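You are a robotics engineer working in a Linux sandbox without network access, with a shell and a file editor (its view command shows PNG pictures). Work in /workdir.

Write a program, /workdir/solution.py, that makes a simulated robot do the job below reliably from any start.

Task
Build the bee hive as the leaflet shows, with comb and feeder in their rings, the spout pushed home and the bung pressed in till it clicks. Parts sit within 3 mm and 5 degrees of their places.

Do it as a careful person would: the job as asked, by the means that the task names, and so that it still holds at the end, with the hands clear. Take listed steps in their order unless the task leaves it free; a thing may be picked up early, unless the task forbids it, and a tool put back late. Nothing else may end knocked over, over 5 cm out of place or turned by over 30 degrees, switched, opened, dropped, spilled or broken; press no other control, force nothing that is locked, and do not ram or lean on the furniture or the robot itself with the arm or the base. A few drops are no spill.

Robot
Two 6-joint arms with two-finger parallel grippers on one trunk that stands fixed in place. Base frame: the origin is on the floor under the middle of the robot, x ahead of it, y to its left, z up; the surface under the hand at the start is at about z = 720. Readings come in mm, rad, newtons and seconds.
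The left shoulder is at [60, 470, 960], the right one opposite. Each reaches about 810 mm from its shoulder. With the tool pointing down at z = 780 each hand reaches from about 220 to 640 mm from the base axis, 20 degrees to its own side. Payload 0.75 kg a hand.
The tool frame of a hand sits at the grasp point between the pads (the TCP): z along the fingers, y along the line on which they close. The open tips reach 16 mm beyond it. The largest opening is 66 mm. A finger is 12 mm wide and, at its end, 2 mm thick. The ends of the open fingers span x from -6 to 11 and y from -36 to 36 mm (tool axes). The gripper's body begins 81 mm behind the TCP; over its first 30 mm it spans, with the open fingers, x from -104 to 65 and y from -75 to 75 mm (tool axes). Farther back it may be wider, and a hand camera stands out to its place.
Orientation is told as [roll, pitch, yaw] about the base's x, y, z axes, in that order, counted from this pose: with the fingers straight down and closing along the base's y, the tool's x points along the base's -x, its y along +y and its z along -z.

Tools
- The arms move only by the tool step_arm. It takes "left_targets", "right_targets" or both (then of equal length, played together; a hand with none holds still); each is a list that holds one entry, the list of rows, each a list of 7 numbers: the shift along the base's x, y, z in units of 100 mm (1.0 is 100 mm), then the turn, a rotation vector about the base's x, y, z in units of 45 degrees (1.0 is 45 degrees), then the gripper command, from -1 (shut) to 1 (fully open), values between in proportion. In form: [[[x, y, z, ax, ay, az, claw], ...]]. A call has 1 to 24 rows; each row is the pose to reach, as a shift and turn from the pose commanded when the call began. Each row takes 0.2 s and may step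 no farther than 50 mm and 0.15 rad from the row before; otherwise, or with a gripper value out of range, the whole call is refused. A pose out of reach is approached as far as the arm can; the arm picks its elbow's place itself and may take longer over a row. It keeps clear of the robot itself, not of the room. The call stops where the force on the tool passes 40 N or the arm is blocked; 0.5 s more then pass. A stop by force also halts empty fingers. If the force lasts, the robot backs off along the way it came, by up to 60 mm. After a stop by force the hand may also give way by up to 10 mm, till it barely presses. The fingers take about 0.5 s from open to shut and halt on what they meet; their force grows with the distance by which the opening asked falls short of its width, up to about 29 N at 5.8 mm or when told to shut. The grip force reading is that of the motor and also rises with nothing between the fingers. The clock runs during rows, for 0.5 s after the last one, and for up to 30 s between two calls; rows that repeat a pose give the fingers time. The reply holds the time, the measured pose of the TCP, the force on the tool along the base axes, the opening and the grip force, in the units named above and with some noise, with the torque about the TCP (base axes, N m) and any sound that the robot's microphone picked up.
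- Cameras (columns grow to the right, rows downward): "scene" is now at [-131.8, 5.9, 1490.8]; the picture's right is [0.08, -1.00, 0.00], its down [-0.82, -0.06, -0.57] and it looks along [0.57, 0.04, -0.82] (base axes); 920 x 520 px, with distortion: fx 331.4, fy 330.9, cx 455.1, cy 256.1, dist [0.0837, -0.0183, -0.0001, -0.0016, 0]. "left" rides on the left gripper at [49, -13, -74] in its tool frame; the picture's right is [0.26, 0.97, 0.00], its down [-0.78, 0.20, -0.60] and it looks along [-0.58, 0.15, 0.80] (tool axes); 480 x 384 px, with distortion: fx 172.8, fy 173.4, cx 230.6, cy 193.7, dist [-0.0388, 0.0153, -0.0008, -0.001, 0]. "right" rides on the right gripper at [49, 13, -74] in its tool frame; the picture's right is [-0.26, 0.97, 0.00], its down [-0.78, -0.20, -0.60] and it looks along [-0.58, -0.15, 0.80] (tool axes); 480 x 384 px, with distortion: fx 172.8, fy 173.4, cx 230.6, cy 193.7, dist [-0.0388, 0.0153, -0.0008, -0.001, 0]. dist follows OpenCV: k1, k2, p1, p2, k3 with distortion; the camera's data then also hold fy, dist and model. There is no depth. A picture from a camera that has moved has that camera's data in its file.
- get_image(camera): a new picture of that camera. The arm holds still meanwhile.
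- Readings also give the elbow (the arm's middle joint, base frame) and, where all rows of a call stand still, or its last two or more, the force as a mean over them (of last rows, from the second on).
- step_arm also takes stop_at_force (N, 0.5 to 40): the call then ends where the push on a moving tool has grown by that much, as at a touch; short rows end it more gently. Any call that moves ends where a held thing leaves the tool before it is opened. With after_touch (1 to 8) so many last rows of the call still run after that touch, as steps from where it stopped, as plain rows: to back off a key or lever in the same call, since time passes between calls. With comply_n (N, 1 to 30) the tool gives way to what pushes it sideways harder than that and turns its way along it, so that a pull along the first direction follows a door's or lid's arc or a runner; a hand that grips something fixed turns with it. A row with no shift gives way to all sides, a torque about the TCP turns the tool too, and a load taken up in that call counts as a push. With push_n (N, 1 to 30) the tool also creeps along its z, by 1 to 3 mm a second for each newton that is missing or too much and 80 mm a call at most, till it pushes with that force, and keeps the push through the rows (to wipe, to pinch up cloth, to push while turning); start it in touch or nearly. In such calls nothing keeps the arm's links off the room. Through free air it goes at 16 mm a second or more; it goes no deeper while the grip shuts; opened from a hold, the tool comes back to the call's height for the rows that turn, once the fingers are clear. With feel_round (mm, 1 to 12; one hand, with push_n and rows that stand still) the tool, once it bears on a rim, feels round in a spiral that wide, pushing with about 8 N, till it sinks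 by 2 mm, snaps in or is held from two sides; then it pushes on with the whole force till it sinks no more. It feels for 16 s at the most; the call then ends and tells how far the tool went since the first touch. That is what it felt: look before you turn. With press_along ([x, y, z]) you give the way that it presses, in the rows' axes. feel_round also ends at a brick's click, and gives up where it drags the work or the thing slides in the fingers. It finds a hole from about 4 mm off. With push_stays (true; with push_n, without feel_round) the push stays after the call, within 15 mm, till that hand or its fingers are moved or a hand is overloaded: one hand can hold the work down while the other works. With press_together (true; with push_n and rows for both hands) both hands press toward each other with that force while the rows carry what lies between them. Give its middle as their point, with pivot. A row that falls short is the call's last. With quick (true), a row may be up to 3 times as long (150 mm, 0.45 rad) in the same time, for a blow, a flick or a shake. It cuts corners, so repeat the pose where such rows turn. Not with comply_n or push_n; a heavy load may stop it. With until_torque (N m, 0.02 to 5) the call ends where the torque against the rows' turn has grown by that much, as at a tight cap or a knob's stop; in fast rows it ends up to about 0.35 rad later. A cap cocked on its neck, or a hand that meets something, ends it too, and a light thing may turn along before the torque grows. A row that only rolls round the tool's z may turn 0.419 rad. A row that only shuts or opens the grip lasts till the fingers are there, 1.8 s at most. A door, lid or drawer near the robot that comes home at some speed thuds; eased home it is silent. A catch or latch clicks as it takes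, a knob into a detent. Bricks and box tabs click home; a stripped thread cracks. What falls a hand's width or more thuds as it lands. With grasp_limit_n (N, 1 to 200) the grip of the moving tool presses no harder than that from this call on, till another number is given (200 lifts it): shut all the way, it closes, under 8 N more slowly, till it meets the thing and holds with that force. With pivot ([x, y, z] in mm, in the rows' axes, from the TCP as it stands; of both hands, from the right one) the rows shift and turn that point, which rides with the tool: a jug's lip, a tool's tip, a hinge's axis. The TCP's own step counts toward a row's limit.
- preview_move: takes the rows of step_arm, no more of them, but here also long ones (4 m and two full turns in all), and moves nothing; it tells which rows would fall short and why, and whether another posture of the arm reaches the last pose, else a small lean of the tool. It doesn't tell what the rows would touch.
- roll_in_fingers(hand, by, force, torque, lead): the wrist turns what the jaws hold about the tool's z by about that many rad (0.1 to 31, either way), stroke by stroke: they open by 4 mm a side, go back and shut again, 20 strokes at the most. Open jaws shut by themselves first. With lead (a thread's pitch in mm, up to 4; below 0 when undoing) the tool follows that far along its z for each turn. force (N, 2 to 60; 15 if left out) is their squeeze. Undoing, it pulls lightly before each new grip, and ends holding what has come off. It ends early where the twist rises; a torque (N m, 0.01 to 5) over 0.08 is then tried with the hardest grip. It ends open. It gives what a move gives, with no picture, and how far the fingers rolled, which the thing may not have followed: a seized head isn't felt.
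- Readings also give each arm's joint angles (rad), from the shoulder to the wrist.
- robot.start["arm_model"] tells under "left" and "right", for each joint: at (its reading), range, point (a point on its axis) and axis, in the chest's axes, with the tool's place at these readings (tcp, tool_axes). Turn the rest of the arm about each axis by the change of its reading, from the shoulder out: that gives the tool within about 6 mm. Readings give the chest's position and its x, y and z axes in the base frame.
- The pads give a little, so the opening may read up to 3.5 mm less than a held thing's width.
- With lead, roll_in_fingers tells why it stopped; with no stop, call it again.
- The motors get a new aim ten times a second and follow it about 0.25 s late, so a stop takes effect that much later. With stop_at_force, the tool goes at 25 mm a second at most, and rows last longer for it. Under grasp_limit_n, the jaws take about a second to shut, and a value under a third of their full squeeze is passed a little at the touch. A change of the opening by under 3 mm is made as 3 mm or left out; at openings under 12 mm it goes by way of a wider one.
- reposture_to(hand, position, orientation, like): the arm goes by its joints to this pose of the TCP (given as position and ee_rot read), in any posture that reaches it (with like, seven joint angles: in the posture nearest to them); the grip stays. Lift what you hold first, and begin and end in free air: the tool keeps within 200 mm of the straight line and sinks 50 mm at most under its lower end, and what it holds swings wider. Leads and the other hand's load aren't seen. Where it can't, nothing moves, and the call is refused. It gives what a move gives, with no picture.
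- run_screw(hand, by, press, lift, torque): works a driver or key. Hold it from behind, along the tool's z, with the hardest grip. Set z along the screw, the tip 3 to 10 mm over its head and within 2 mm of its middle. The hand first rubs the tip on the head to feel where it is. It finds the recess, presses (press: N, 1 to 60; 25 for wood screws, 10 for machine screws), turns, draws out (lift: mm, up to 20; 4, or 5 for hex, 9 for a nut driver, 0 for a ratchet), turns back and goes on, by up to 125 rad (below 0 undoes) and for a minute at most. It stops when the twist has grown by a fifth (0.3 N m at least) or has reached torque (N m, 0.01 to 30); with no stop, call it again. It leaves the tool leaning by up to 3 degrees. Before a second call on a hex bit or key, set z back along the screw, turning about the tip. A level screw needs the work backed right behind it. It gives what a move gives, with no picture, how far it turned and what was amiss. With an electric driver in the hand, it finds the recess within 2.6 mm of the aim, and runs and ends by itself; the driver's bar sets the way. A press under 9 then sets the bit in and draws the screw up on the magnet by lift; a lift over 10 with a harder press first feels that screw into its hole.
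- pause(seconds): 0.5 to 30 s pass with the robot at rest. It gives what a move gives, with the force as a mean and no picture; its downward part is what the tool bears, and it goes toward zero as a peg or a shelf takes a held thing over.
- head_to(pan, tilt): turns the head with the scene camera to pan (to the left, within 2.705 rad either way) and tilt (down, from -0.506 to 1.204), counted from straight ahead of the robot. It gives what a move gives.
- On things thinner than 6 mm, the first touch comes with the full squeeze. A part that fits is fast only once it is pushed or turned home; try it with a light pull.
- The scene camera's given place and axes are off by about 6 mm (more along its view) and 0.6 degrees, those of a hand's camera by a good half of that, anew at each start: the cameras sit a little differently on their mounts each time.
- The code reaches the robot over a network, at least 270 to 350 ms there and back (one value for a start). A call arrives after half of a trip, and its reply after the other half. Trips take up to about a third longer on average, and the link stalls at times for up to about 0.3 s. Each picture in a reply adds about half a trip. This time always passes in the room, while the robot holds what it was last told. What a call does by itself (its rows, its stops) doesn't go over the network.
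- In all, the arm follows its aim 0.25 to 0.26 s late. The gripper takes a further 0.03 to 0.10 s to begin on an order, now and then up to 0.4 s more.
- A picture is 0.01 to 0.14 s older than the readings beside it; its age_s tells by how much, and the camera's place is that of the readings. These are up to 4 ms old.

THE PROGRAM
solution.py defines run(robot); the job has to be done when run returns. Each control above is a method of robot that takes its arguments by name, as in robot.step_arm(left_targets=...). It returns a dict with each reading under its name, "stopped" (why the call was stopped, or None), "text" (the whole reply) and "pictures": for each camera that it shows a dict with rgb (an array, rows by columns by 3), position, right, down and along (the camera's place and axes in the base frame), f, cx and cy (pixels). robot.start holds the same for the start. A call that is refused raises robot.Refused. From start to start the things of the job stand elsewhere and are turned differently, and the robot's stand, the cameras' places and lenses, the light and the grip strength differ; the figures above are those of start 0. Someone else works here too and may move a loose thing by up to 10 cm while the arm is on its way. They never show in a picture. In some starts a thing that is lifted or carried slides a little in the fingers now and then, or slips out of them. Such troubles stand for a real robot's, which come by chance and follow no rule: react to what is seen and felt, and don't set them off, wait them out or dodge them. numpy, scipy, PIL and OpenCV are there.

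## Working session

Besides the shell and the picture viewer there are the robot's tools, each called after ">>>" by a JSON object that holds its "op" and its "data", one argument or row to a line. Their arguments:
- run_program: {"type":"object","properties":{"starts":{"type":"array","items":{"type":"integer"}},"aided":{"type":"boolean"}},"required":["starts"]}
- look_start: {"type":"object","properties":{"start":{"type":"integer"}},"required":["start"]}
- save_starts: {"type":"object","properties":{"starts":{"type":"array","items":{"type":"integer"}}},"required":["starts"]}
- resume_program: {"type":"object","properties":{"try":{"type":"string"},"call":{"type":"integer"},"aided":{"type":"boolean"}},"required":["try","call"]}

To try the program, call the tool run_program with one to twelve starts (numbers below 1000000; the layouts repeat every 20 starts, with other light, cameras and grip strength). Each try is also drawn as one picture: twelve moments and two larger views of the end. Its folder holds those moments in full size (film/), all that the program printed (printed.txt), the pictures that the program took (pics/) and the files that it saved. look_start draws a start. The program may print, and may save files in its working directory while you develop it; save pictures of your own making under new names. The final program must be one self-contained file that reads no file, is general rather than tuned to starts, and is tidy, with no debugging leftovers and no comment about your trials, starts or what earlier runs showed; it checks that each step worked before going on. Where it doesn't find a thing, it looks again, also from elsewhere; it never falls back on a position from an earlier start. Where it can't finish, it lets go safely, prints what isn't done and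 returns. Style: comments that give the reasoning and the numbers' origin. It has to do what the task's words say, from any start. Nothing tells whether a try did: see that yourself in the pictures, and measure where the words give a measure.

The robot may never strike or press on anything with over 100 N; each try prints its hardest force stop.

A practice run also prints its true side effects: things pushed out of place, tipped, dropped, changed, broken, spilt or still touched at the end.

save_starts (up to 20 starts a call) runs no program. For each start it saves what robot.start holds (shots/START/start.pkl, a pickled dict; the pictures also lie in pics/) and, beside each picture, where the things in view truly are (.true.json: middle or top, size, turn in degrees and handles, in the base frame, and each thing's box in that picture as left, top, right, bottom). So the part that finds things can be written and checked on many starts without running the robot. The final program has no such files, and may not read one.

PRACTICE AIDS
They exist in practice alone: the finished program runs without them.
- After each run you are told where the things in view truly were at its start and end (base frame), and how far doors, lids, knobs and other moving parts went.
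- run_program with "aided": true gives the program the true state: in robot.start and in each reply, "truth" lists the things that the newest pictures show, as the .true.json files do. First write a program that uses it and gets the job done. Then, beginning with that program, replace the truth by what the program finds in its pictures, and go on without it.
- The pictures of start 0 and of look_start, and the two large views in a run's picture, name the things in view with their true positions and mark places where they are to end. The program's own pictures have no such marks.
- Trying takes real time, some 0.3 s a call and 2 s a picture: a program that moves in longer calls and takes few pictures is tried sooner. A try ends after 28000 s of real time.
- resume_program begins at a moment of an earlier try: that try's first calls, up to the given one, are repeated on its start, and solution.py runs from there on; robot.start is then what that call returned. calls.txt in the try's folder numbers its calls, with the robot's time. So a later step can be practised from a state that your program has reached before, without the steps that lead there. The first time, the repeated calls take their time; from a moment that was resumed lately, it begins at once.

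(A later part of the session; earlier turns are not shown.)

```bash
cd /workdir; cat src/f_rig.py
```

```text
# ---------------------------------------------------------------- moving

STIFFNESS = np.array([120, 190, 190, 90, 90, 60]) * 1e3     # N mm per rad of lag
# N, from the parts' volumes; the small ones are too light to matter.
WEIGHT = {'blue frame': 3.3, 'green frame': 2.8, 'first yellow frame': 2.6,
          'second yellow frame': 2.6, 'lid': 2.2, 'comb': 0.4}
ROOM = 15.0     # mm kept between a travelling hand and everything else
PARK = {side: shift(280, SHOULDER[side][1], 1080) @ DOWN for side in SIDES}


def other_side(side):
    return SIDES[side == 'left']


def raised(side, T, rise):
    """The pose lifted, and drawn in as far as keeps the wrist within 585 mm."""
    T = shift(0, 0, rise) @ T
    wrist = T[:3, 3] - T[:3, 2] * WRIST_TO_TCP - SHOULDER[side]
    excess = norm(wrist[:2]) - np.sqrt(max(585 ** 2 - wrist[2] ** 2, 0))
    return shift(*-unit(wrist[:2]) * np.clip(excess, 0, rise), 0) @ T


def distance_apart(A, B):
    """mm between two poses, a rad counting as the 300 mm of a row's limits."""
    x = twist(inv(A) @ B)
    return max(norm(x[:3]), 300 * norm(x[3:]))


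def straight(side, A, B, step):
    """Postures along the straight line from A (left out) to B; None if one is out of reach.

    A joint halts at its stop, so that the tool may tilt off the line.
    """
    n = int(np.ceil(distance_apart(A, B) / step + 1e-6))
    path = [inverse(side, between(A, B, k / n)) for k in range(1, n + 1)]
    return None if any(q is None for q in path) else [np.clip(q, *JOINT_RANGE) for q in path]


def sweep(side, qa, qb, step):
    """Postures from qa (left out) to qb, evenly in the joints, at most step apart."""
    poses = [forward(side, q) for q in np.linspace(qa, qb, 7)]
    longest = 6.2 * max(map(distance_apart, poses, poses[1:]))
    n = int(np.ceil(max(longest, 250 * np.abs(qb - qa).max()) / step + 1e-6))
    return list(np.linspace(qa, qb, n + 1)[1:])


def stroked(side, q, point, stroke):
    """The posture with the wrist turned so that a point of the tool makes a level stroke.

    The wrist has little play, unlike the big joints. A stroke is (x, y, turn about z),
    the turn counted by its way at a frame's pegs, some 50 mm from the middle.
    """
    J = jacobian(side, q, apply(forward(side, q), point))[[0, 1, 5], 3:] * [[1], [1], [50]]
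    return q + np.r_[0, 0, 0, np.linalg.pinv(J, 0.05) @ stroke]


def spiral(reach):
    """Strokes that wind outward in two rounds and back in a third, with a slight twisting."""
    k = np.arange(1, 25)
    size = reach * np.interp(k, (0, 15, 19, 24), (0.25, 1, 1, 0))
    return size[:, None] * np.c_[np.cos(k * np.pi / 4), np.sin(k * np.pi / 4), 0.3 * np.sin(1.9 * k)]


class Rig:
    """The robot together with the estimate. Poses and postures here are true ones."""

    def __init__(self, robot):
        self.robot, self.world = robot, World()
        self.asked = dict.fromkeys(SIDES, FULL_OPENING)
        self.aim, self.trim, self.mount, self.clicked = {}, {}, {}, False
        self.casts = {}         # each camera's colour cast in its first picture, which shows the whole table
        self.shunned = []       # the arms' postures at the setbacks of the present step
        self.take(robot.start)
        self.take_aim()
        for side in SIDES:
            told = Picture(side, robot.start['pictures'][side]).told
            self.mount[side] = inv(forward(side, self.world.q[side])) @ told
            self.world.put(f'{side} camera', side, self.mount[side], spread(3, 0.3))

    def take_aim(self):
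        """At the start and after a stop, the robot commands what keeps the arms where they are.

        aim is the commanded posture, trim the part of the lag that slack() misses.
        """
        for side, q in self.world.q.items():
            self.aim[side], self.trim[side] = q + self.slack(side, q)[0], np.zeros(6)

    def take(self, reply):
        """Takes in a reply. Its tool poses are finer than its joint angles."""
        self.reply = reply
        self.clicked |= any(sound in str(reply.get('heard')) for sound in ('snap', 'click'))
        for side in SIDES:
            roll, pitch, yaw = reply[f'{side}_ee_rot']
            T = pose(rot(Z * yaw) @ rot(Y * pitch) @ rot(X * roll), reply[f'{side}_position'])
            q, coarse = inverse(side, T @ DOWN), np.delete(reply[f'{side}_joint angles'], 2)
            self.world.read(side, coarse if q is None or np.abs(q - coarse).max() > 0.03 else q)
            self.world.opening[side] = reply[f'{side}_opening']

    def picture(self, camera):
        picture = Picture(camera, self.robot.get_image(camera=camera)['pictures'][camera])
        picture.prepare(self.casts.get(camera))
        self.casts.setdefault(camera, picture.cast)
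        if camera in SIDES:     # the arm may have crept since its last reading
            q = inverse(camera, picture.told @ inv(self.mount[camera]))
            if q is not None and np.abs(q - self.world.q[camera]).max() < 0.05:
                self.world.read(camera, q)
        return picture

    def held(self, side):
        return next((name for name, parent in self.world.parent.items()
                     if parent == side and name in SHAPES), None)

    def strain(self, side, path):
        """How awkward the worst posture is; inf near a joint's stop, the stretched arm or wrist."""
        if any(q is None for q in path):
            return np.inf
        q = np.array(path) - self.world.error(side)
        margin = np.minimum(q - JOINT_RANGE[0], JOINT_RANGE[1] - q).min(1)
        _, _, elbow, twirl, bend, roll = q.T
        if margin.min() < 0.06 or elbow.min() < 0.62 or bend.min() < 0.25:
            return np.inf
        excess = np.maximum([2 * (0.95 - elbow), 0.6 - bend, bend - 1.8, 10 * (0.16 - margin)], 0).sum(0)
        return (excess + 0.15 * twirl ** 2 + 0.04 * roll ** 2).max()

    def distaste(self, side, path):
        """A cost for postures in which a setback came, so that the next attempt differs."""
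        return sum(q is not None and np.abs(q - postures[side]).max() < 0.4
                   for postures in self.shunned for q in path)

    # -- clearance

    def obstacles(self, side, leave_out=(), more=()):
        """All that this hand and its load must keep off."""
        (_, right), (back, left) = self.world.area()
        room = [box(-500, 1500, -1500, 1500, 0, TABLE_Z),
                box(-500, 185, -1500, 1500, 0, 833),                # the robot's platform
                box(back + 10, 1500, -1500, 1500, 0, 1000),         # the leaflet
                box(250, 1500, right - 35, -1500, 0, 900),          # the next table, with a mill's crank
                box(250, 1500, right - 130, -1500, 0, 1400),        # the mill
                box(250, 1500, left + 250, 1500, 0, 1100)]          # the counter
        room += [post(*shoulder[:2], 110, 0, 1010) for shoulder in SHOULDER.values()]
        groups = self.world.groups((side, self.held(side), *leave_out))
        return Solids(groups + [(np.eye(4), room)] + list(more))

    def clearance(self, side, path, obstacles, opening=None, load=None):
        """The least room along a path; load holds further points in the tool's frame."""
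        points, extra = hand_points(self.world.opening[side] if opening is None else opening)
        least = np.inf
        for q in path:
            joints, _, T = links(side, q)
            forearm = np.linspace(joints[2], joints[3], 7)
            least = min(least, (obstacles.distance(apply(T, points)) - extra).min(),
                        obstacles.distance(forearm, 120).min() - 45)
            if load is not None:
                least = min(least, obstacles.distance(apply(T, load)).min())
            if least < 0:
                break
        return least

    def load(self, side):
        name = self.held(side)
        return apply(self.world.local[name], SHAPES[name].skin) if name else None

    # -- commands

    def slack(self, side, q):
        """Sag and play of the joints, in rad.

        At rest the command minus the reading is the sag plus or minus the play, by
        the way the joint last moved. Both grow with the weight that a joint bears.
        """
        points, _, T = links(side, q)
        out = (norm(points[3, :2] - SHOULDER[side][:2]) / 550) ** 2
        sag = np.array([0, -5 - 15 * out, -12 - 4 * out, 0, 3, 0]) * 1e-3
        play = np.array([5.5, 4 + 11 * out, 7, 2.3, 1.5, 3.3]) * 1e-3
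        name = self.held(side)
        if name in WEIGHT:
            centre = apply(T @ self.world.local[name], SHAPES[name].centre)
            bend = WEIGHT[name] * jacobian(side, q, centre)[2] / STIFFNESS
            return sag + bend, play + 0.3 * np.abs(bend)
        return sag, play

    def command(self, side, commands, hold=0, **options):
        """Plays commanded postures as rows. A stop or a slip ends it with a Setback."""
        rows = []
        for q in np.clip(commands, JOINT_RANGE[0] + 0.02, JOINT_RANGE[1] - 0.02):
            rows += sweep(side, rows[-1] if rows else self.aim[side], q, 44)
        rows += rows[-1:] * hold
        claw = 2 * self.asked[side] / FULL_OPENING - 1
        while rows:
            chunk, rows, A = rows[:24], rows[24:], forward(side, self.aim[side])
            poses = [forward(side, q) for q in chunk]
            targets = [np.r_[(T[:3, 3] - A[:3, 3]) / 100,
                             rotvec(T[:3, :3] @ A[:3, :3].T) / (45 * DEG), claw].tolist() for T in poses]
            openings = dict(self.world.opening)
            self.take(self.robot.step_arm(**{f'{side}_targets': [targets]}, **options))
            self.aim[side] = chunk[-1]
            if self.reply['stopped'] or 'out of reach' in self.reply['text']:
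                self.take_aim()
                raise Setback(f'the {side} arm {self.reply["stopped"] or "fell short"}')
            for hand in SIDES:
                if self.held(hand) and self.world.opening[hand] < openings[hand] - 3.5:
                    raise Setback(f'the {self.held(hand)} slips from the fingers')

    def drive(self, side, path, free=True, hold=0):
        """Follows postures, one a row, each joint's command leading by its sag and play.

        Where nothing can hold the hand back (free), the lag that remains mends the trim.
        Rows count from the robot's own command, so a lag after long moves also mends the aim.
        """
        start = q = self.world.q[side]
        sag, play = self.slack(side, q)
        way = np.clip((self.aim[side] - q - sag - self.trim[side]) / play, -1, 1)
        commands = []
        for target in path - self.world.error(side):
            moves = np.abs(target - q) > 4e-4
            way = np.where(moves, np.sign(target - q), way)
            if not commands:    # all joints take up their play first, to set off together
                commands.append(q + sag + self.trim[side] + way * play)
            self.trim[side] *= np.exp(-np.abs(target - q).max())
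            q = np.where(moves, target, q)
            sag, play = self.slack(side, q)
            commands.append(q + sag + self.trim[side] + way * play)
        self.command(side, commands, hold)
        if distance_apart(forward(side, q), forward(side, self.world.q[side])) > 25:
            raise Setback(f'the {side} arm is held back')
        if free:
            lag = (q - self.world.q[side]) * (q != start)
            self.trim[side] += 0.4 * lag
            self.aim[side] = self.aim[side] - 0.2 * lag * (len(path) > 6)

    def press(self, side, T, force, way=-Z, reach=0):
        """Presses with the tips, by leading the joints till their springs give that force.

        Under load the hand drifts aside, so 2 N a mm steer it back in line with the pose T.
        Strokes of the wrist then free what has wedged.
        """
        q, tips = self.world.q[side], 16 * Z
        drift = apply(self.world.pose(side), tips) - apply(T, tips)
        load = force * way - np.clip(2 * (drift - (drift @ way) * way), -5, 5)
        lead = load @ jacobian(side, q, apply(forward(side, q), tips))[:3] / STIFFNESS
        sag, play = self.slack(side, q)
        command = q + sag + lead + np.clip(lead, -play, play)
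        rocking = [stroked(side, command, tips, stroke) for stroke in spiral(reach)[12:] if reach]
        self.command(side, [*np.linspace(self.aim[side], command, 4)[1:], *rocking], hold=3)

    def grip(self, side, opening, force=200):
        self.asked[side] = opening
        self.command(side, [self.aim[side]], hold=2, grasp_limit_n=force)

    def slide(self, side, T, step=12, free=True):
        """Moves the tool straight to T, by step mm a row."""
        path = straight(side, self.world.pose(side), T, step)
        if path is None or np.abs(np.diff([self.world.joints(side)] + path, axis=0)).max() > 1:
            raise NoWay(f'the {side} arm cannot go straight there')
        self.drive(side, path, free, hold=1)

    def lift(self, side, rise):
        self.slide(side, raised(side, self.world.pose(side), rise))

    def sink(self, side):
        """Lowers the hand straight down till it or its load is about to touch something."""
        T, obstacles, load = self.world.pose(side), self.obstacles(side), self.load(side)
        path = (inverse(side, shift(0, 0, -depth) @ T) for depth in range(0, 500, 4))
        path = itertools.takewhile(lambda q: q is not None and self.clearance(side, [q], obstacles, load=load) > 0, path)
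        self.drive(side, [self.world.joints(side), *path], free=False, hold=1)

    def settle(self, side, T, point, tolerance=(0.7, 0.7, 2), axes=np.eye(3)):
        """Brings a point that rides on the tool to where it is with the tool at T.

        The tolerances hold along the given axes. Every move of the three big joints
        ends about a millimetre at random, so as few of them as possible take part,
        and the wrist does the rest at the price of a slight tilt.
        """
        scale = np.r_[tolerance, [0.6 * DEG] * 3]
        turned = np.kron(np.eye(2), axes.T) / scale[:, None]
        aim = apply(T @ inv(self.world.pose(side)), point)
        on_tool = apply(inv(T), aim)
        for _ in range(3):
            now, q = self.world.pose(side), self.world.joints(side)
            error = turned @ np.r_[aim - apply(now, on_tool), rotvec(T[:3, :3] @ now[:3, :3].T)]
            if np.abs(error).max() < 1:
                return True
            J = turned @ jacobian(side, q, apply(now, on_tool))
            options = []
            for big in itertools.product((False, True), repeat=3):
                used = np.array(big + (True,) * 3)
                step = np.zeros(6)
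                step[used] = np.linalg.lstsq(J[:, used], error, rcond=None)[0]
                options.append((norm(error - J @ step) ** 2 + 1.0 * sum(big), step))
            self.drive(side, [q + min(options, key=first)[1]], hold=1)
        return False

    def wiggle(self, side, poses, point, strokes):
        """Makes for the poses while the wrist strokes a point, one stroke to each pose."""
        on_tool, path = apply(inv(self.world.pose(side)), point), [inverse(side, T) for T in poses]
        if any(q is None for q in path):
            raise Setback(f'the {side} arm cannot go there')
        self.drive(side, [stroked(side, q, on_tool, stroke) for q, stroke in zip(path, strokes)], False, 1)

    def travel(self, side, goal, opening=None):
        """Goes to a posture by the lowest way that keeps clear: up, across and down."""
        if goal is None:
            raise NoWay(f'the {side} arm does not reach so far')
        if opening is not None:
            self.asked[side] = opening
        start, load, obstacles = self.world.joints(side), self.load(side), self.obstacles(side)
        span = self.world.opening[side] if self.held(side) else self.asked[side]
        A, B = forward(side, start), forward(side, goal)
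        step = 30 if self.held(side) else 42
        ends = [self.clearance(side, [q], obstacles, span, load) for q in (start, goal)]
        if ends[1] < 2:
            raise NoWay(f'no room for the {side} hand there')
        park = inverse(side, PARK[side])
        for vias, level in itertools.product(([], [park]), (0, 30, 60, 100, 150, 210, 280)):
            rises = [max(0, min(A[2, 3], B[2, 3]) + level - T[2, 3]) for T in (A, B)]
            up, down = (straight(side, T, raised(side, T, rise), step) if rise else []
                        for T, rise in zip((A, B), rises))
            if up is None or down is None:
                continue
            up, down = [start] + up, down[::-1] + [goal]
            if max(np.abs(np.diff(leg, axis=0)).max(initial=0) for leg in (up, down)) > 0.6:
                continue
            stops = [up[-1], *vias, down[0]]
            across = [q for a, b in zip(stops, stops[1:]) for q in sweep(side, a, b, step)]
            if (self.clearance(side, across, obstacles, span, load) >= min(ROOM, max(ends) - 2, level + min(ends) - 2)
                    and all(self.clearance(side, leg, obstacles, span, load) >= min(ROOM, end - 2)
                            for leg, end in zip((up, down), ends))):
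                return self.drive(side, up[1:] + across + down[1:], hold=1)
        raise NoWay(f'no clear way for the {side} arm')

    def park(self, side):
        """Takes an arm to its waiting place, after the other one if that bars the way."""
        if distance_apart(self.world.pose(side), PARK[side]) > 60:
            try:
                self.travel(side, inverse(side, PARK[side]))
            except NoWay:
                for hand in (other_side(side), side):
                    self.travel(hand, inverse(hand, PARK[hand]))

    def viewpoint(self, side, target, distances, azimuths, elevations, cost, more=(), room=25):
        """A free posture whose camera has the target in sight, clear of the fingers.

        The azimuths are those of the camera as seen from the target. cost(q, azimuth)
        adds the caller's wishes; more holds groups that will stand in the way.
        """
        mount = self.world.local[f'{side} camera']
        look = mount[:3, :3] @ unit(np.array([0, -0.4, 1]))     # the picture's upper half
        options = []
        for (i, distance), azimuth, (k, elevation) in itertools.product(
                enumerate(distances), azimuths, enumerate(elevations)):
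            out = (turn(Z, azimuth) @ turn(Y, -elevation))[:3, 0]
            eye = target + distance * out
            for roll in range(0, 360, 20):
                R = rot(out * roll * DEG) @ aligning(look, -out)
                q = inverse(side, pose(R, eye - R @ mount[:3, 3]))
                strain = self.strain(side, [q])
                if strain < np.inf:
                    options.append((strain + cost(q, azimuth) + 0.4 * (i + k) + self.distaste(side, [q]), q, eye))
        obstacles, between_us = self.obstacles(side, more=more), self.obstacles(side)
        for _, q, eye in sorted(options, key=first):
            if (not between_us.hide((target + 0.35 * (eye - target))[None], eye)[0]
                    and self.clearance(side, [q], obstacles, FULL_OPENING) >= room):
                return q
        return None
```

```bash
cd /workdir; sed -n 1,480p src/g_job.py
```

```text
# ---------------------------------------------------------------- the job

# On what and where each part belongs, in the leaflet's order. The frames are 60,
# 45, 40 and 40 high, and a honey frame's bottom is 5 thick. Every part goes in
# along its own -z.
SEATS = {
    'comb': ('floor', shift(0, 0, FLOOR_H)),
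    'blue frame': ('floor', shift(0, 0, FLOOR_H)),
    'spout': ('blue frame', shift(0, SPOUT_SHANK - HALF, HOLE_Z) @ turn(X, 90) @ turn(Z, 90)),
    'green frame': ('blue frame', shift(0, 0, 60)),
    'first yellow frame': ('green frame', shift(0, 0, 45)),
    'second yellow frame': ('first yellow frame', shift(0, 0, 40)),
    'feeder': ('second yellow frame', shift(0, 0, 5)),
    'lid': ('second yellow frame', shift(0, 0, 40)),
    'bung': ('lid', shift(0, 0, LID_H - BUNG_SHANK)),
}
# How far before its seat a part first meets the ring, the pegs or the hole.
GUIDE = dict.fromkeys(SEATS, PEG_H) | {'comb': 5, 'feeder': 4, 'spout': SPOUT_SHANK, 'bung': BUNG_SHANK}
# From how far before its seat it is brought straight in, clear of the comb and the walls.
BEFORE = {name: GUIDE[name] + 19 for name in SEATS} | {'blue frame': 45, 'feeder': 55}
LEANS = range(-50, 51, 10)
AROUND = range(0, 360, 20)
ATTEMPTS = 6
Plan = collections.namedtuple('Plan', 'cost side grasp opening goal')


def grasp(point, azimuth, lean):
    """The tool's pose with its pads at this point.

    It leans about the line on which the fingers close, so the pads stay upright.
    """
    return shift(*point) @ turn(Z, azimuth) @ turn(Y, lean) @ DOWN @ inv(PAD)


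def tiptoe(point, azimuth, lean):
    """Like grasp(), with the fingertips' lowest spot at the point."""
    corner = FINGER[-1, 1] * np.clip(lean / 20, -1, 1)
    return shift(0, 0, FINGER[-1, 1] * abs(np.sin(lean * DEG)) - corner * np.sin(lean * DEG)) @ \
        grasp(point, azimuth, lean) @ shift(corner, 0, -8)


def grasps(name):
    """The ways to hold a part, in its own frame."""
    if name == 'lid':       # by a batten, the tips 2.5 mm over the plate
        return [grasp((0, y, LID_H + 10.5), azimuth, lean)
                for y in (-49.3, 49.3) for azimuth in (0, 180) for lean in LEANS]
    if name == 'floor':     # across its ring, only to drag it
        return [tiptoe((0, 0, FLOOR_H), azimuth, lean) for azimuth in AROUND for lean in LEANS[1:-1]]
    if not SHAPES[name].round:
        # By a wall; a peg fits between the pads. Leaning far, the hand moves off the next wall.
        z = SHAPES[name].edges[:, 2].max() - PEG_H - 17
        return [turn(Z, wall) @ shift(0, -PEG_X, z) @ turn(Z, azimuth)
                @ grasp((-0.5 * (lean - np.clip(lean, -30, 30)), 0, 0), 0, lean)
                for wall in (0, 90, 180, 270) for azimuth in (0, 180) for lean in LEANS]
    # The pads' heights keep the tips off the rings and the lid, and leave the spout's shank free.
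    z, upturned = {'comb': (17.5, 12), 'feeder': (19, 12), 'bung': (21.5, 15), 'spout': (37, 27)}[name]
    ways = [grasp((0, 0, z), azimuth, lean) for azimuth in AROUND for lean in LEANS]
    ways += [grasp((0, 0, upturned), azimuth, lean) @ shift(0, 0, -2.5)
             for azimuth in AROUND for lean in (-135, 135, 180)]
    if name == 'comb':      # by its top disc, should it stand deep in a frame
        ways += [tiptoe((0, 0, 24.5), azimuth, lean) for azimuth in range(0, 360, 15) for lean in (-20, 0, 20)]
    # Lying, it has its x up. Then it can also be held end to end, where room is short.
    ways += [shift(1, 0, z) @ turn(Y, 90) @ grasp(0 * Z, azimuth, lean)
             for azimuth in (0, 180) for lean in range(-50, 51, 5)]
    height, slant, offset = (10, 18, 11) if name == 'comb' else (1, 0, 7)
    return ways + [shift(*SHAPES[name].centre) @ turn(Y, 90 + slant) @ grasp((0, aside, height), azimuth, lean)
                   for aside in (0, -offset, offset) for azimuth in (90, 270) for lean in LEANS]


def width_of(name, G):
    """What the pads span in a grasp."""
    if abs(G[2, 1]) > 0.7:
        return 2 * SHAPES[name].centre[2]
    if name == 'comb':
        return 36 if (G @ PAD)[2, 3] > 28 else 48
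    return {'lid': 18, 'floor': 62, 'feeder': 33, 'bung': 27.6, 'spout': 22}.get(name, HALF - INNER)


def makeshift(name, G):
    """A cost for grasps other than the best: deep, from behind the part and by its sides."""
    off_axis = abs(G[2, 1]) > 0.7 and abs((G @ PAD)[1, 3]) > 1
    return (G[2, 2] > -0.1) + abs(G[2, 1]) + off_axis + 2.5 * (name == 'comb' and width_of(name, G) == 36)


def from_above(T):
    """Whether the tool leans by 65 degrees at most, with its pads side by side."""
    return T[2, 2] < -0.42 and abs(T[2, 1]) < 0.5


def alike(name, T):
    """The poses in which a part is as well placed as in T."""
    if name in ('blue frame', 'floor'):
        return [T]
    return [T @ turn(Z, angle) for angle in (AROUND if SHAPES[name].round else (0, 180))]


def nearest(name, T, goal):
    """The goal turned about its axis as near to the pose T as serves equally well."""
    if SHAPES[name].round:
        return goal @ turn(Z, heading((inv(goal) @ T)[:3, 0]))
    return max(alike(name, goal), key=lambda G: G[:3, 0] @ T[:3, 0])


def miss(name, T, goal):
    """The offset along the goal's axes and the degrees by which a part misses it."""
    D = inv(nearest(name, T, goal)) @ T
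    return (inv(goal) @ T)[:3, 3], norm(rotvec(D[:3, :3])) / DEG


class Job(Rig):

    def __init__(self, robot):
        super().__init__(robot)
        self.built = []
        self.inspected = set()      # loose parts seen from near by since they last moved
        self.source = {}            # where each part was last picked up
        self.fallen = set()         # parts that may have toppled, and were not made sure of since
        self.chocks = None          # the spout's pose in its chocks
        self.views = 0

    # -- finding the parts

    def loose(self):
        return [name for name in self.world.parts() if name not in BOARDS and not self.world.parent[name]]

    def lay_out(self, name, T, camera=None):
        """Starts a loose part anew at T. If a camera showed it there, it shares that camera's error."""
        world = self.world
        world.put(name, camera, inv(world.pose(camera)) @ T, spread(5, 4))
        ray = np.r_[unit(inv(world.local[name])[:3, 3]), 0 * Z]
        world.attach(name, None, np.outer(ray, ray) * 50 ** 2 * bool(camera and not world.aloft(name)))
        world.slip(name, 6)
        world.stand(name)
        self.inspected.discard(name)

    def mistrust(self, name):
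        """Allows that a part has been knocked about. If it is round, it may have toppled."""
        self.world.loosen(name, spread(5, 3))
        if SHAPES[name].round:
            self.fallen.add(name)

    def overview(self):
        """Parks the arms and brings the layout up to date from the scene camera."""
        world = self.world
        for side in SIDES:
            self.park(side)
        picture = self.picture('scene')
        if 'scene camera' not in world.local:
            world.put('scene camera', None, picture.told, spread(6, 0.6))
        new = []
        for name in SHAPES:
            if world.parent.get(name) or (name == 'floor' and self.built) or name in self.fallen:
                continue
            score = 0
            if name in world.local:
                sight, T = world.sight(picture, name), world.relative('scene camera', name)[0]
                score = sight.match(T, 2)[0]
                if score > 2 * FOUND or sight.edges(T)[1] < 0.6 or name in BOARDS or world.aloft(name):
                    continue
            found = world.search(picture, name)
            if found and found[0][0] > max(FOUND, 1.5 * score):
                self.lay_out(name, found[0][1], 'scene camera')
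                new.append(name)
        for name in sorted(new, key=lambda name: name not in BOARDS):
            world.stand(name)       # only now is it known on what
            world.track(picture, name)

    def look_for(self, picture, name, circles=()):
        """Searches a picture for a loose part and keeps the find that fits best; tells whether one did.

        A round part may have toppled even untouched, and one that was dropped may
        lean on something. Such a pose has to fit a little better than the usual one.
        """
        world, shape, before, handled = self.world, SHAPES[name], self.world.__dict__, name in self.source
        poses = [T for score, T in world.search(picture, name, circles, handled or shape.round)[:4] if score > FOUND]
        if handled and name in ('spout', 'bung') and SEATS[name][0] in self.built:
            seat = world.pose(SEATS[name][0]) @ SEATS[name][1]
            poses.append(seat @ shift(0, 0, GUIDE[name] / 2))
            if name == 'bung':      # it may also lean in its hole, with its head on the lid
                poses += [seat @ shift(0, 0, 22) @ turn(Z, angle) @ turn(X, 30) @ shift(0, 0, -14)
                          for angle in AROUND[::2]]
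        finds = [(0.75 * FOUND, before, False)]
        for T, lean in itertools.product(poses, [0, 10] if handled else [0]):
            world.__dict__ = copy.deepcopy(before)
            self.lay_out(name, T, f'{picture.camera} camera')
            world.loosen(name, spread((0, 0, lean), (lean, lean, 0)))
            if world.track(picture, name, True):
                toppled = world.rest(name) is not shape.rests[0] or (not shape.round and T[2, 2] < 0.9)
                unlikely = lean > 0 or (toppled and not handled)
                finds.append((world.score(picture, name) - 0.05 * unlikely, world.__dict__, toppled))
        _, world.__dict__, toppled = max(finds, key=first)
        if toppled:
            self.fallen.add(name)
        return world.__dict__ is not before

    def spot(self, picture, name, untwin=False):
        """Finds a loose part in a hand's picture, also if it has been moved."""
        world = self.world
        if name != 'floor' and world.aloft(name):
            self.see_hive(picture, (1, 5))
        return ((name not in self.fallen and world.track(picture, name, untwin))
                or self.look_for(picture, name, [(world.pose(name)[:3, 3], 130)]))

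    def inspect(self, name, side):
        """Looks at a part from near by; tells whether it is there.

        The blue frame is seen from its front or back. A fallen part may rest in any
        way, which a chance pattern can mimic, so two views have to agree on it.
        """
        world, shape, best = self.world, SHAPES[name], 0
        for count in range(4):
            T = world.pose(name)
            centre, azimuths, elevations = apply(T, shape.centre), range(0, 360, 30), (60, 75, 45)
            if name == 'blue frame':
                azimuths = [heading(T[:3, 0]) + a + b for a in (-90, 90) for b in (-35, 0, 35)]
                elevations = (50, 40)
            # Rolling the wrist from view to view sets its errors apart from the camera's.
            self.views += 1
            roll, twirl = (0, 1.3, -1.3)[self.views % 3], (0.5, -0.5)[self.views % 2]
            last = heading(world.pose(f'{side} camera')[:3, 3] - centre)

            def cost(q, azimuth):
                return (0.4 * abs(q[5] - roll) + 0.5 * abs(q[3] - twirl)
                        + 2 * (name in self.fallen and abs(wrap(azimuth - last)) < 50))

            q = self.viewpoint(side, centre, np.array([130, 165, 210]) + shape.radius, azimuths, elevations,
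                               cost, room=25 + 3 * np.sqrt(world.doubt(None, side)[:3, :3].trace() / 3))
            if q is None:
                return False
            self.travel(side, q, FULL_OPENING)
            picture = self.picture(side)
            if not self.spot(picture, name, untwin=True):
                return False
            D = inv(T) @ world.pose(name)
            change = norm(apply(D, shape.centre) - shape.centre)
            agreed, best = change < 40, max(best, world.score(picture, name))
            if name in self.fallen:
                agreed = count and change < 8 and D[2, 2] > 0.94 and best > 1.25 * FOUND
            if agreed and (name != 'blue frame' or abs(D[0, 0]) > 0.8):
                self.inspected.add(name)
                self.fallen.discard(name)
                return True
        return False

    def nearer_side(self, name):
        middle = np.mean(self.world.area(), 0)[1]
        return 'left' if self.world.pose(name)[1, 3] > middle else 'right'

    def inspect_anyhow(self, name):
        side = self.nearer_side(name)
        for side in (side, other_side(side)):
            self.park(other_side(side))
            if self.inspect(name, side):
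                return True
        return False

    def wide_views(self):
        """Pictures of the whole table: from the head, then from each hand at two places."""
        for side in SIDES:
            self.park(side)
        yield self.picture('scene')
        low, high = self.world.area()
        for side, share in zip(np.repeat(SIDES, 2), (0.85, 0.6, 0.15, 0.4)):
            self.park(other_side(side))
            target = np.r_[low + (0.5, share) * (high - low), TABLE_Z]
            q = self.viewpoint(side, target, (330, 400), AROUND, (75, 60), lambda *_: 0)
            if q is not None:
                self.travel(side, q, FULL_OPENING)
                yield self.picture(side)

    def make_sure_of(self, name):
        """Sees a part from near by. If it isn't where it seemed, searches the table for it."""
        world = self.world
        if name in self.inspected or (name in world.local and self.inspect_anyhow(name)):
            return
        world.forget(name)
        self.mistrust(name)
        for picture in self.wide_views():
            if self.look_for(picture, name) and self.inspect_anyhow(name):
                return
            world.forget(name)
        raise Setback(f'the {name} is nowhere to be seen')

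    def survey(self):
        """Finds all parts. Seeing each from near by also calibrates the arms."""
        for name in BOARDS:
            if name not in self.world.local and not any(self.look_for(view, name) for view in self.wide_views()):
                raise Setback(f'the {name} is not to be seen')
        for side in SIDES:
            for name in self.loose():
                if name == 'floor' or (self.nearer_side(name) == side and name not in self.inspected):
                    self.inspect(name, side)
            self.park(side)
        for name in ('floor', *SEATS):
            self.make_sure_of(name)
        self.chocks = self.world.pose('spout')

    def see_hive(self, picture, slides=(0,)):
        """Fits the hive's top parts that show well; tells whether any did."""
        world = self.world
        names = [name for name in ['floor'] + self.built if not SHAPES[name].round][::-1][:3]
        shown = [name for name in names if len(world.sight(picture, name).edges(
            world.relative(f'{picture.camera} camera', name)[0])[0]) > 20]
        return world.follow(picture, shown, 'floor', slides)

    def find_hive(self, side):
        """Measures the hive anew with a hand that has a clear view. A touch may have shoved it."""
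        if not self.see_hive(self.picture(side), (1, 5, 15, 30)):
            raise Setback('the hive is not where it was')

    def see(self, side, name):
        """Fits the hive and a part on it or on its way there; tells whether the part showed."""
        picture = self.picture(side)
        self.see_hive(picture)
        return self.world.follow(picture, [name], name, (0, 4, 8))

    # -- taking hold

    def plan(self, name, ways, goals=(), before=0 * Z, ignore=(), here=None, sides=SIDES, width=None):
        """The hand and grasp that serve best where the part is, at one of the goals and before it, or None.

        The fingers open 20 mm beyond the width, or 12 at the goal and in a tight
        spot. A width of 0 keeps them shut.
        """
        here, options = self.world.pose(name) if here is None else here, []
        for side, (index, G) in itertools.product(sides, enumerate(ways)):
            if not from_above(here @ G):
                continue
            take = [inverse(side, here @ G @ shift(0, 0, -back)) for back in (0, 25, 55)]
            cost = self.strain(side, take) + 1.5 * (1 + (here @ G)[2, 2]) + makeshift(name, G)
            for goal in goals or [here]:
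                if cost < np.inf and from_above(goal @ G):
                    give = [inverse(side, T @ G) for T in (goal, shift(*before) @ goal)]
                    total = cost + self.strain(side, give) + self.distaste(side, [take[0], give[0]])
                    options += [(total + 2.5 * (slack < 20), side, index, slack, take, give, goal)
                                for slack in ((20, 12) if width is None else (20,))]
        obstacles = {side: self.obstacles(side, [name, *ignore, *sides]) for side in sides}
        itself, good, room_here = Solids([(here, SHAPES[name].solids)]), [], {}
        least = 2.5 if len(self.shunned) < 2 else 0.5       # after two setbacks a graze is worth the risk
        for cost, side, index, slack, take, give, goal in sorted(options, key=first):
            if cost == np.inf or (good and cost > min(good, key=first).cost):
                break
            span = width_of(name, ways[index]) if width is None else width
            opening = min(span + slack, FULL_OPENING) if span else 0
            if (side, index, slack) not in room_here:
                room_here[side, index, slack] = min(self.clearance(side, take, obstacles[side], opening),
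                                                    self.clearance(side, take[:1], itself, opening) + 4)
            room = room_here[side, index, slack]
            if room > least:
                room = min(room, self.clearance(side, give, obstacles[side], min(span + 12, opening)))
            if room > least:
                good.append(Plan(cost + 0.1 * max(0, 9 - room), side, ways[index], opening, goal))
        return min(good, key=first, default=None)

    def access(self, name, ways, **options):
        """The hand and grasp for working on a part where it is."""
        plan = self.plan(name, ways, **options)
        if not plan:
            raise Setback(f'no way to get at the {name}')
        return plan.side, plan.grasp

    def reach(self, side, name, G, opening, near=24, tolerance=1.5):
        """Brings the hand to so near before the grasp G, looking at the part last thing."""
        world = self.world
        self.park(other_side(side))
        self.travel(side, inverse(side, world.pose(name) @ G @ shift(0, 0, -55)), opening)
        planned, seen = world.pose(name) @ G, True
        if world.parent[name]:
            self.find_hive(side)
        else:
            world.slip(name, 1)
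            seen = self.spot(self.picture(side), name)
        T = world.pose(name) @ G
        if not seen or distance_apart(T, planned) > 25:
            raise Setback(f'the {name} is not where it was')
        self.slide(side, T @ shift(0, 0, -near))
        self.settle(side, T @ shift(0, 0, -near), world.pose(side)[:3, 3], (tolerance, tolerance, 2.5))
        return T

    def shut(self, side, name, width, force=200):
        self.source[name] = self.world.pose(name)
        self.grip(side, 0, force)
        if not width - 5 < self.world.opening[side] < (51 if name == 'comb' else width + 3):    # any of its discs
            self.mistrust(name)
            raise Setback(f'the fingers missed the {name}')

    def pick(self, name, plan):
        world, side, G = self.world, plan.side, plan.grasp
        T = self.reach(side, name, G, plan.opening)
        self.slide(side, T, 8)
        self.settle(side, T, world.pose(side)[:3, 3], (1.2, 1.2, 1.5))
        self.shut(side, name, width_of(name, G))
        if abs(G[2, 1]) > 0.7:      # held end to end, a part that lay at a slant turns flat to the pads
            G = G @ PAD @ pose(aligning(Y, G[2, :3] * np.sign(G[2, 1]))) @ inv(PAD)
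        world.pinch(name, side, G)
        self.lift(side, 25)

    def let_go(self, side, name, parent, rise=35):
        self.grip(side, min(self.world.opening[side] + 13.5, FULL_OPENING))
        self.world.attach(name, parent, spread(2, 2))
        self.lift(side, rise)

    def tool_for(self, name, goal):
        """The tool's pose that puts the held part at the goal."""
        T = self.world.pose(name)
        if T[:3, 0] @ goal[:3, 0] > 0.97:       # a round part needn't be turned the last bit
            goal = nearest(name, T, goal)
        return goal @ inv(self.world.local[name])

    def set_down(self, side, name, goal):
        world = self.world
        self.travel(side, inverse(side, shift(0, 0, 25) @ self.tool_for(name, goal)))
        world.follow(self.picture(side), [name], name, (2, 4, 8))
        T = self.tool_for(name, goal)
        self.slide(side, shift(0, 0, 8) @ T)
        self.slide(side, shift(0, 0, -1.5) @ T, 4, free=False)
        self.let_go(side, name, None)
        world.loosen(name, spread(2, 2))
        world.stand(name)
        self.inspected.discard(name)

    def free_places(self, name, keep_off=(), rest=None):
        """Places on level ground away from the other parts and these points, first those near the site.

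        Each is a list of the poses in which the part can rest there.
        """
        world, shape, site = self.world, SHAPES[name], self.site()[:3, 3]
        rest, groups = shape.rests[0] if rest is None else rest, world.groups((name, *BOARDS, *SIDES))
        keep_off = [*keep_off, world.pose('floor')[:3, 3]]
        groups += [(world.pose(board), SHAPES[board].solids[1:]) for board in BOARDS]
        groups += [(shift(*point), [post(0, 0, 115, 0, 40)]) for point in keep_off]
        groups.append((self.chocks, [post(0, 0, 35, 0, 110)]))      # room to grasp the spout from behind
        others, size = Solids(groups), norm(apply(rest, shape.skin)[:, :2]).max()
        low, high = world.area()
        spots = []
        for point in grid(*map(np.arange, low + (45 + size, 130), high - (110, 130), (15, 15)), [0]):
            room = others.distance(point[None] + (TABLE_Z + 24) * Z, 200)[0] - size
            heights = {world.ground(name, shift(*point + 12 * np.array([x, y, 0])) @ rest)
                       for x in (-1, 1) for y in (-1, 1) if room > 8}
            if len(heights) == 1 and None not in heights and not world.framed(point):
                point[2] = heights.pop()
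                spots.append((norm(point - site) - 4 * min(room, 55), shift(*point)))
        chosen = []
        for _, F in sorted(spots, key=first):
            if len(chosen) < 14 and all(norm(F[:3, 3] - other[:3, 3]) > 60 for other in chosen):
                chosen.append(F)
                yield [F @ turn(Z, angle) @ rest for angle in (AROUND[::2] if lying(rest) or not shape.round else [0])]

    def relocate(self, name, places, suits=lambda T: True):
        """Moves a part to the handiest of the first few places in reach; tells whether there was one."""
        ways = grasps(name)
        places = ([goal for T in poses if suits(T) for goal in alike(name, T)] for poses in places)
        plans = filter(None, (self.plan(name, ways, goals, 25 * Z) for goals in places if goals))
        plan = self.plan(name, ways) and min(itertools.islice(plans, 5), key=first, default=None)
        if plan:
            self.pick(name, plan)
            self.set_down(plan.side, name, plan.goal)
        return bool(plan)

    def make_room(self, name, ways, width=None):
        """Sets one or two neighbours of a part aside, if they leave no way to grasp it."""
        world, here = self.world, self.world.pose(name)[:3, 3]
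        near = sorted(set(self.loose()) - {name, 'floor', 'spout'},
                      key=lambda other: norm(world.pose(other)[:3, 3] - here))
        for others in (near[:1], near[1:2], near[:2]):
            if self.plan(name, ways, width=width):
                return
            for other in others if self.plan(name, ways, ignore=others, width=width) else ():
                self.make_sure_of(other)
                if not self.relocate(other, self.free_places(other, [here])):
                    break

    def make_handy(self, name, goals, before):
        """Plans a part's way to one of the goals.

        While no grasp serves both ends, the part is turned where it stands, or set
        down where one does. Failing that it is laid where it can be stood up, or
        anyhow if it is upturned, or first brought out into the open as it is.
        """
        world, shape, ways = self.world, SHAPES[name], grasps(name)
```

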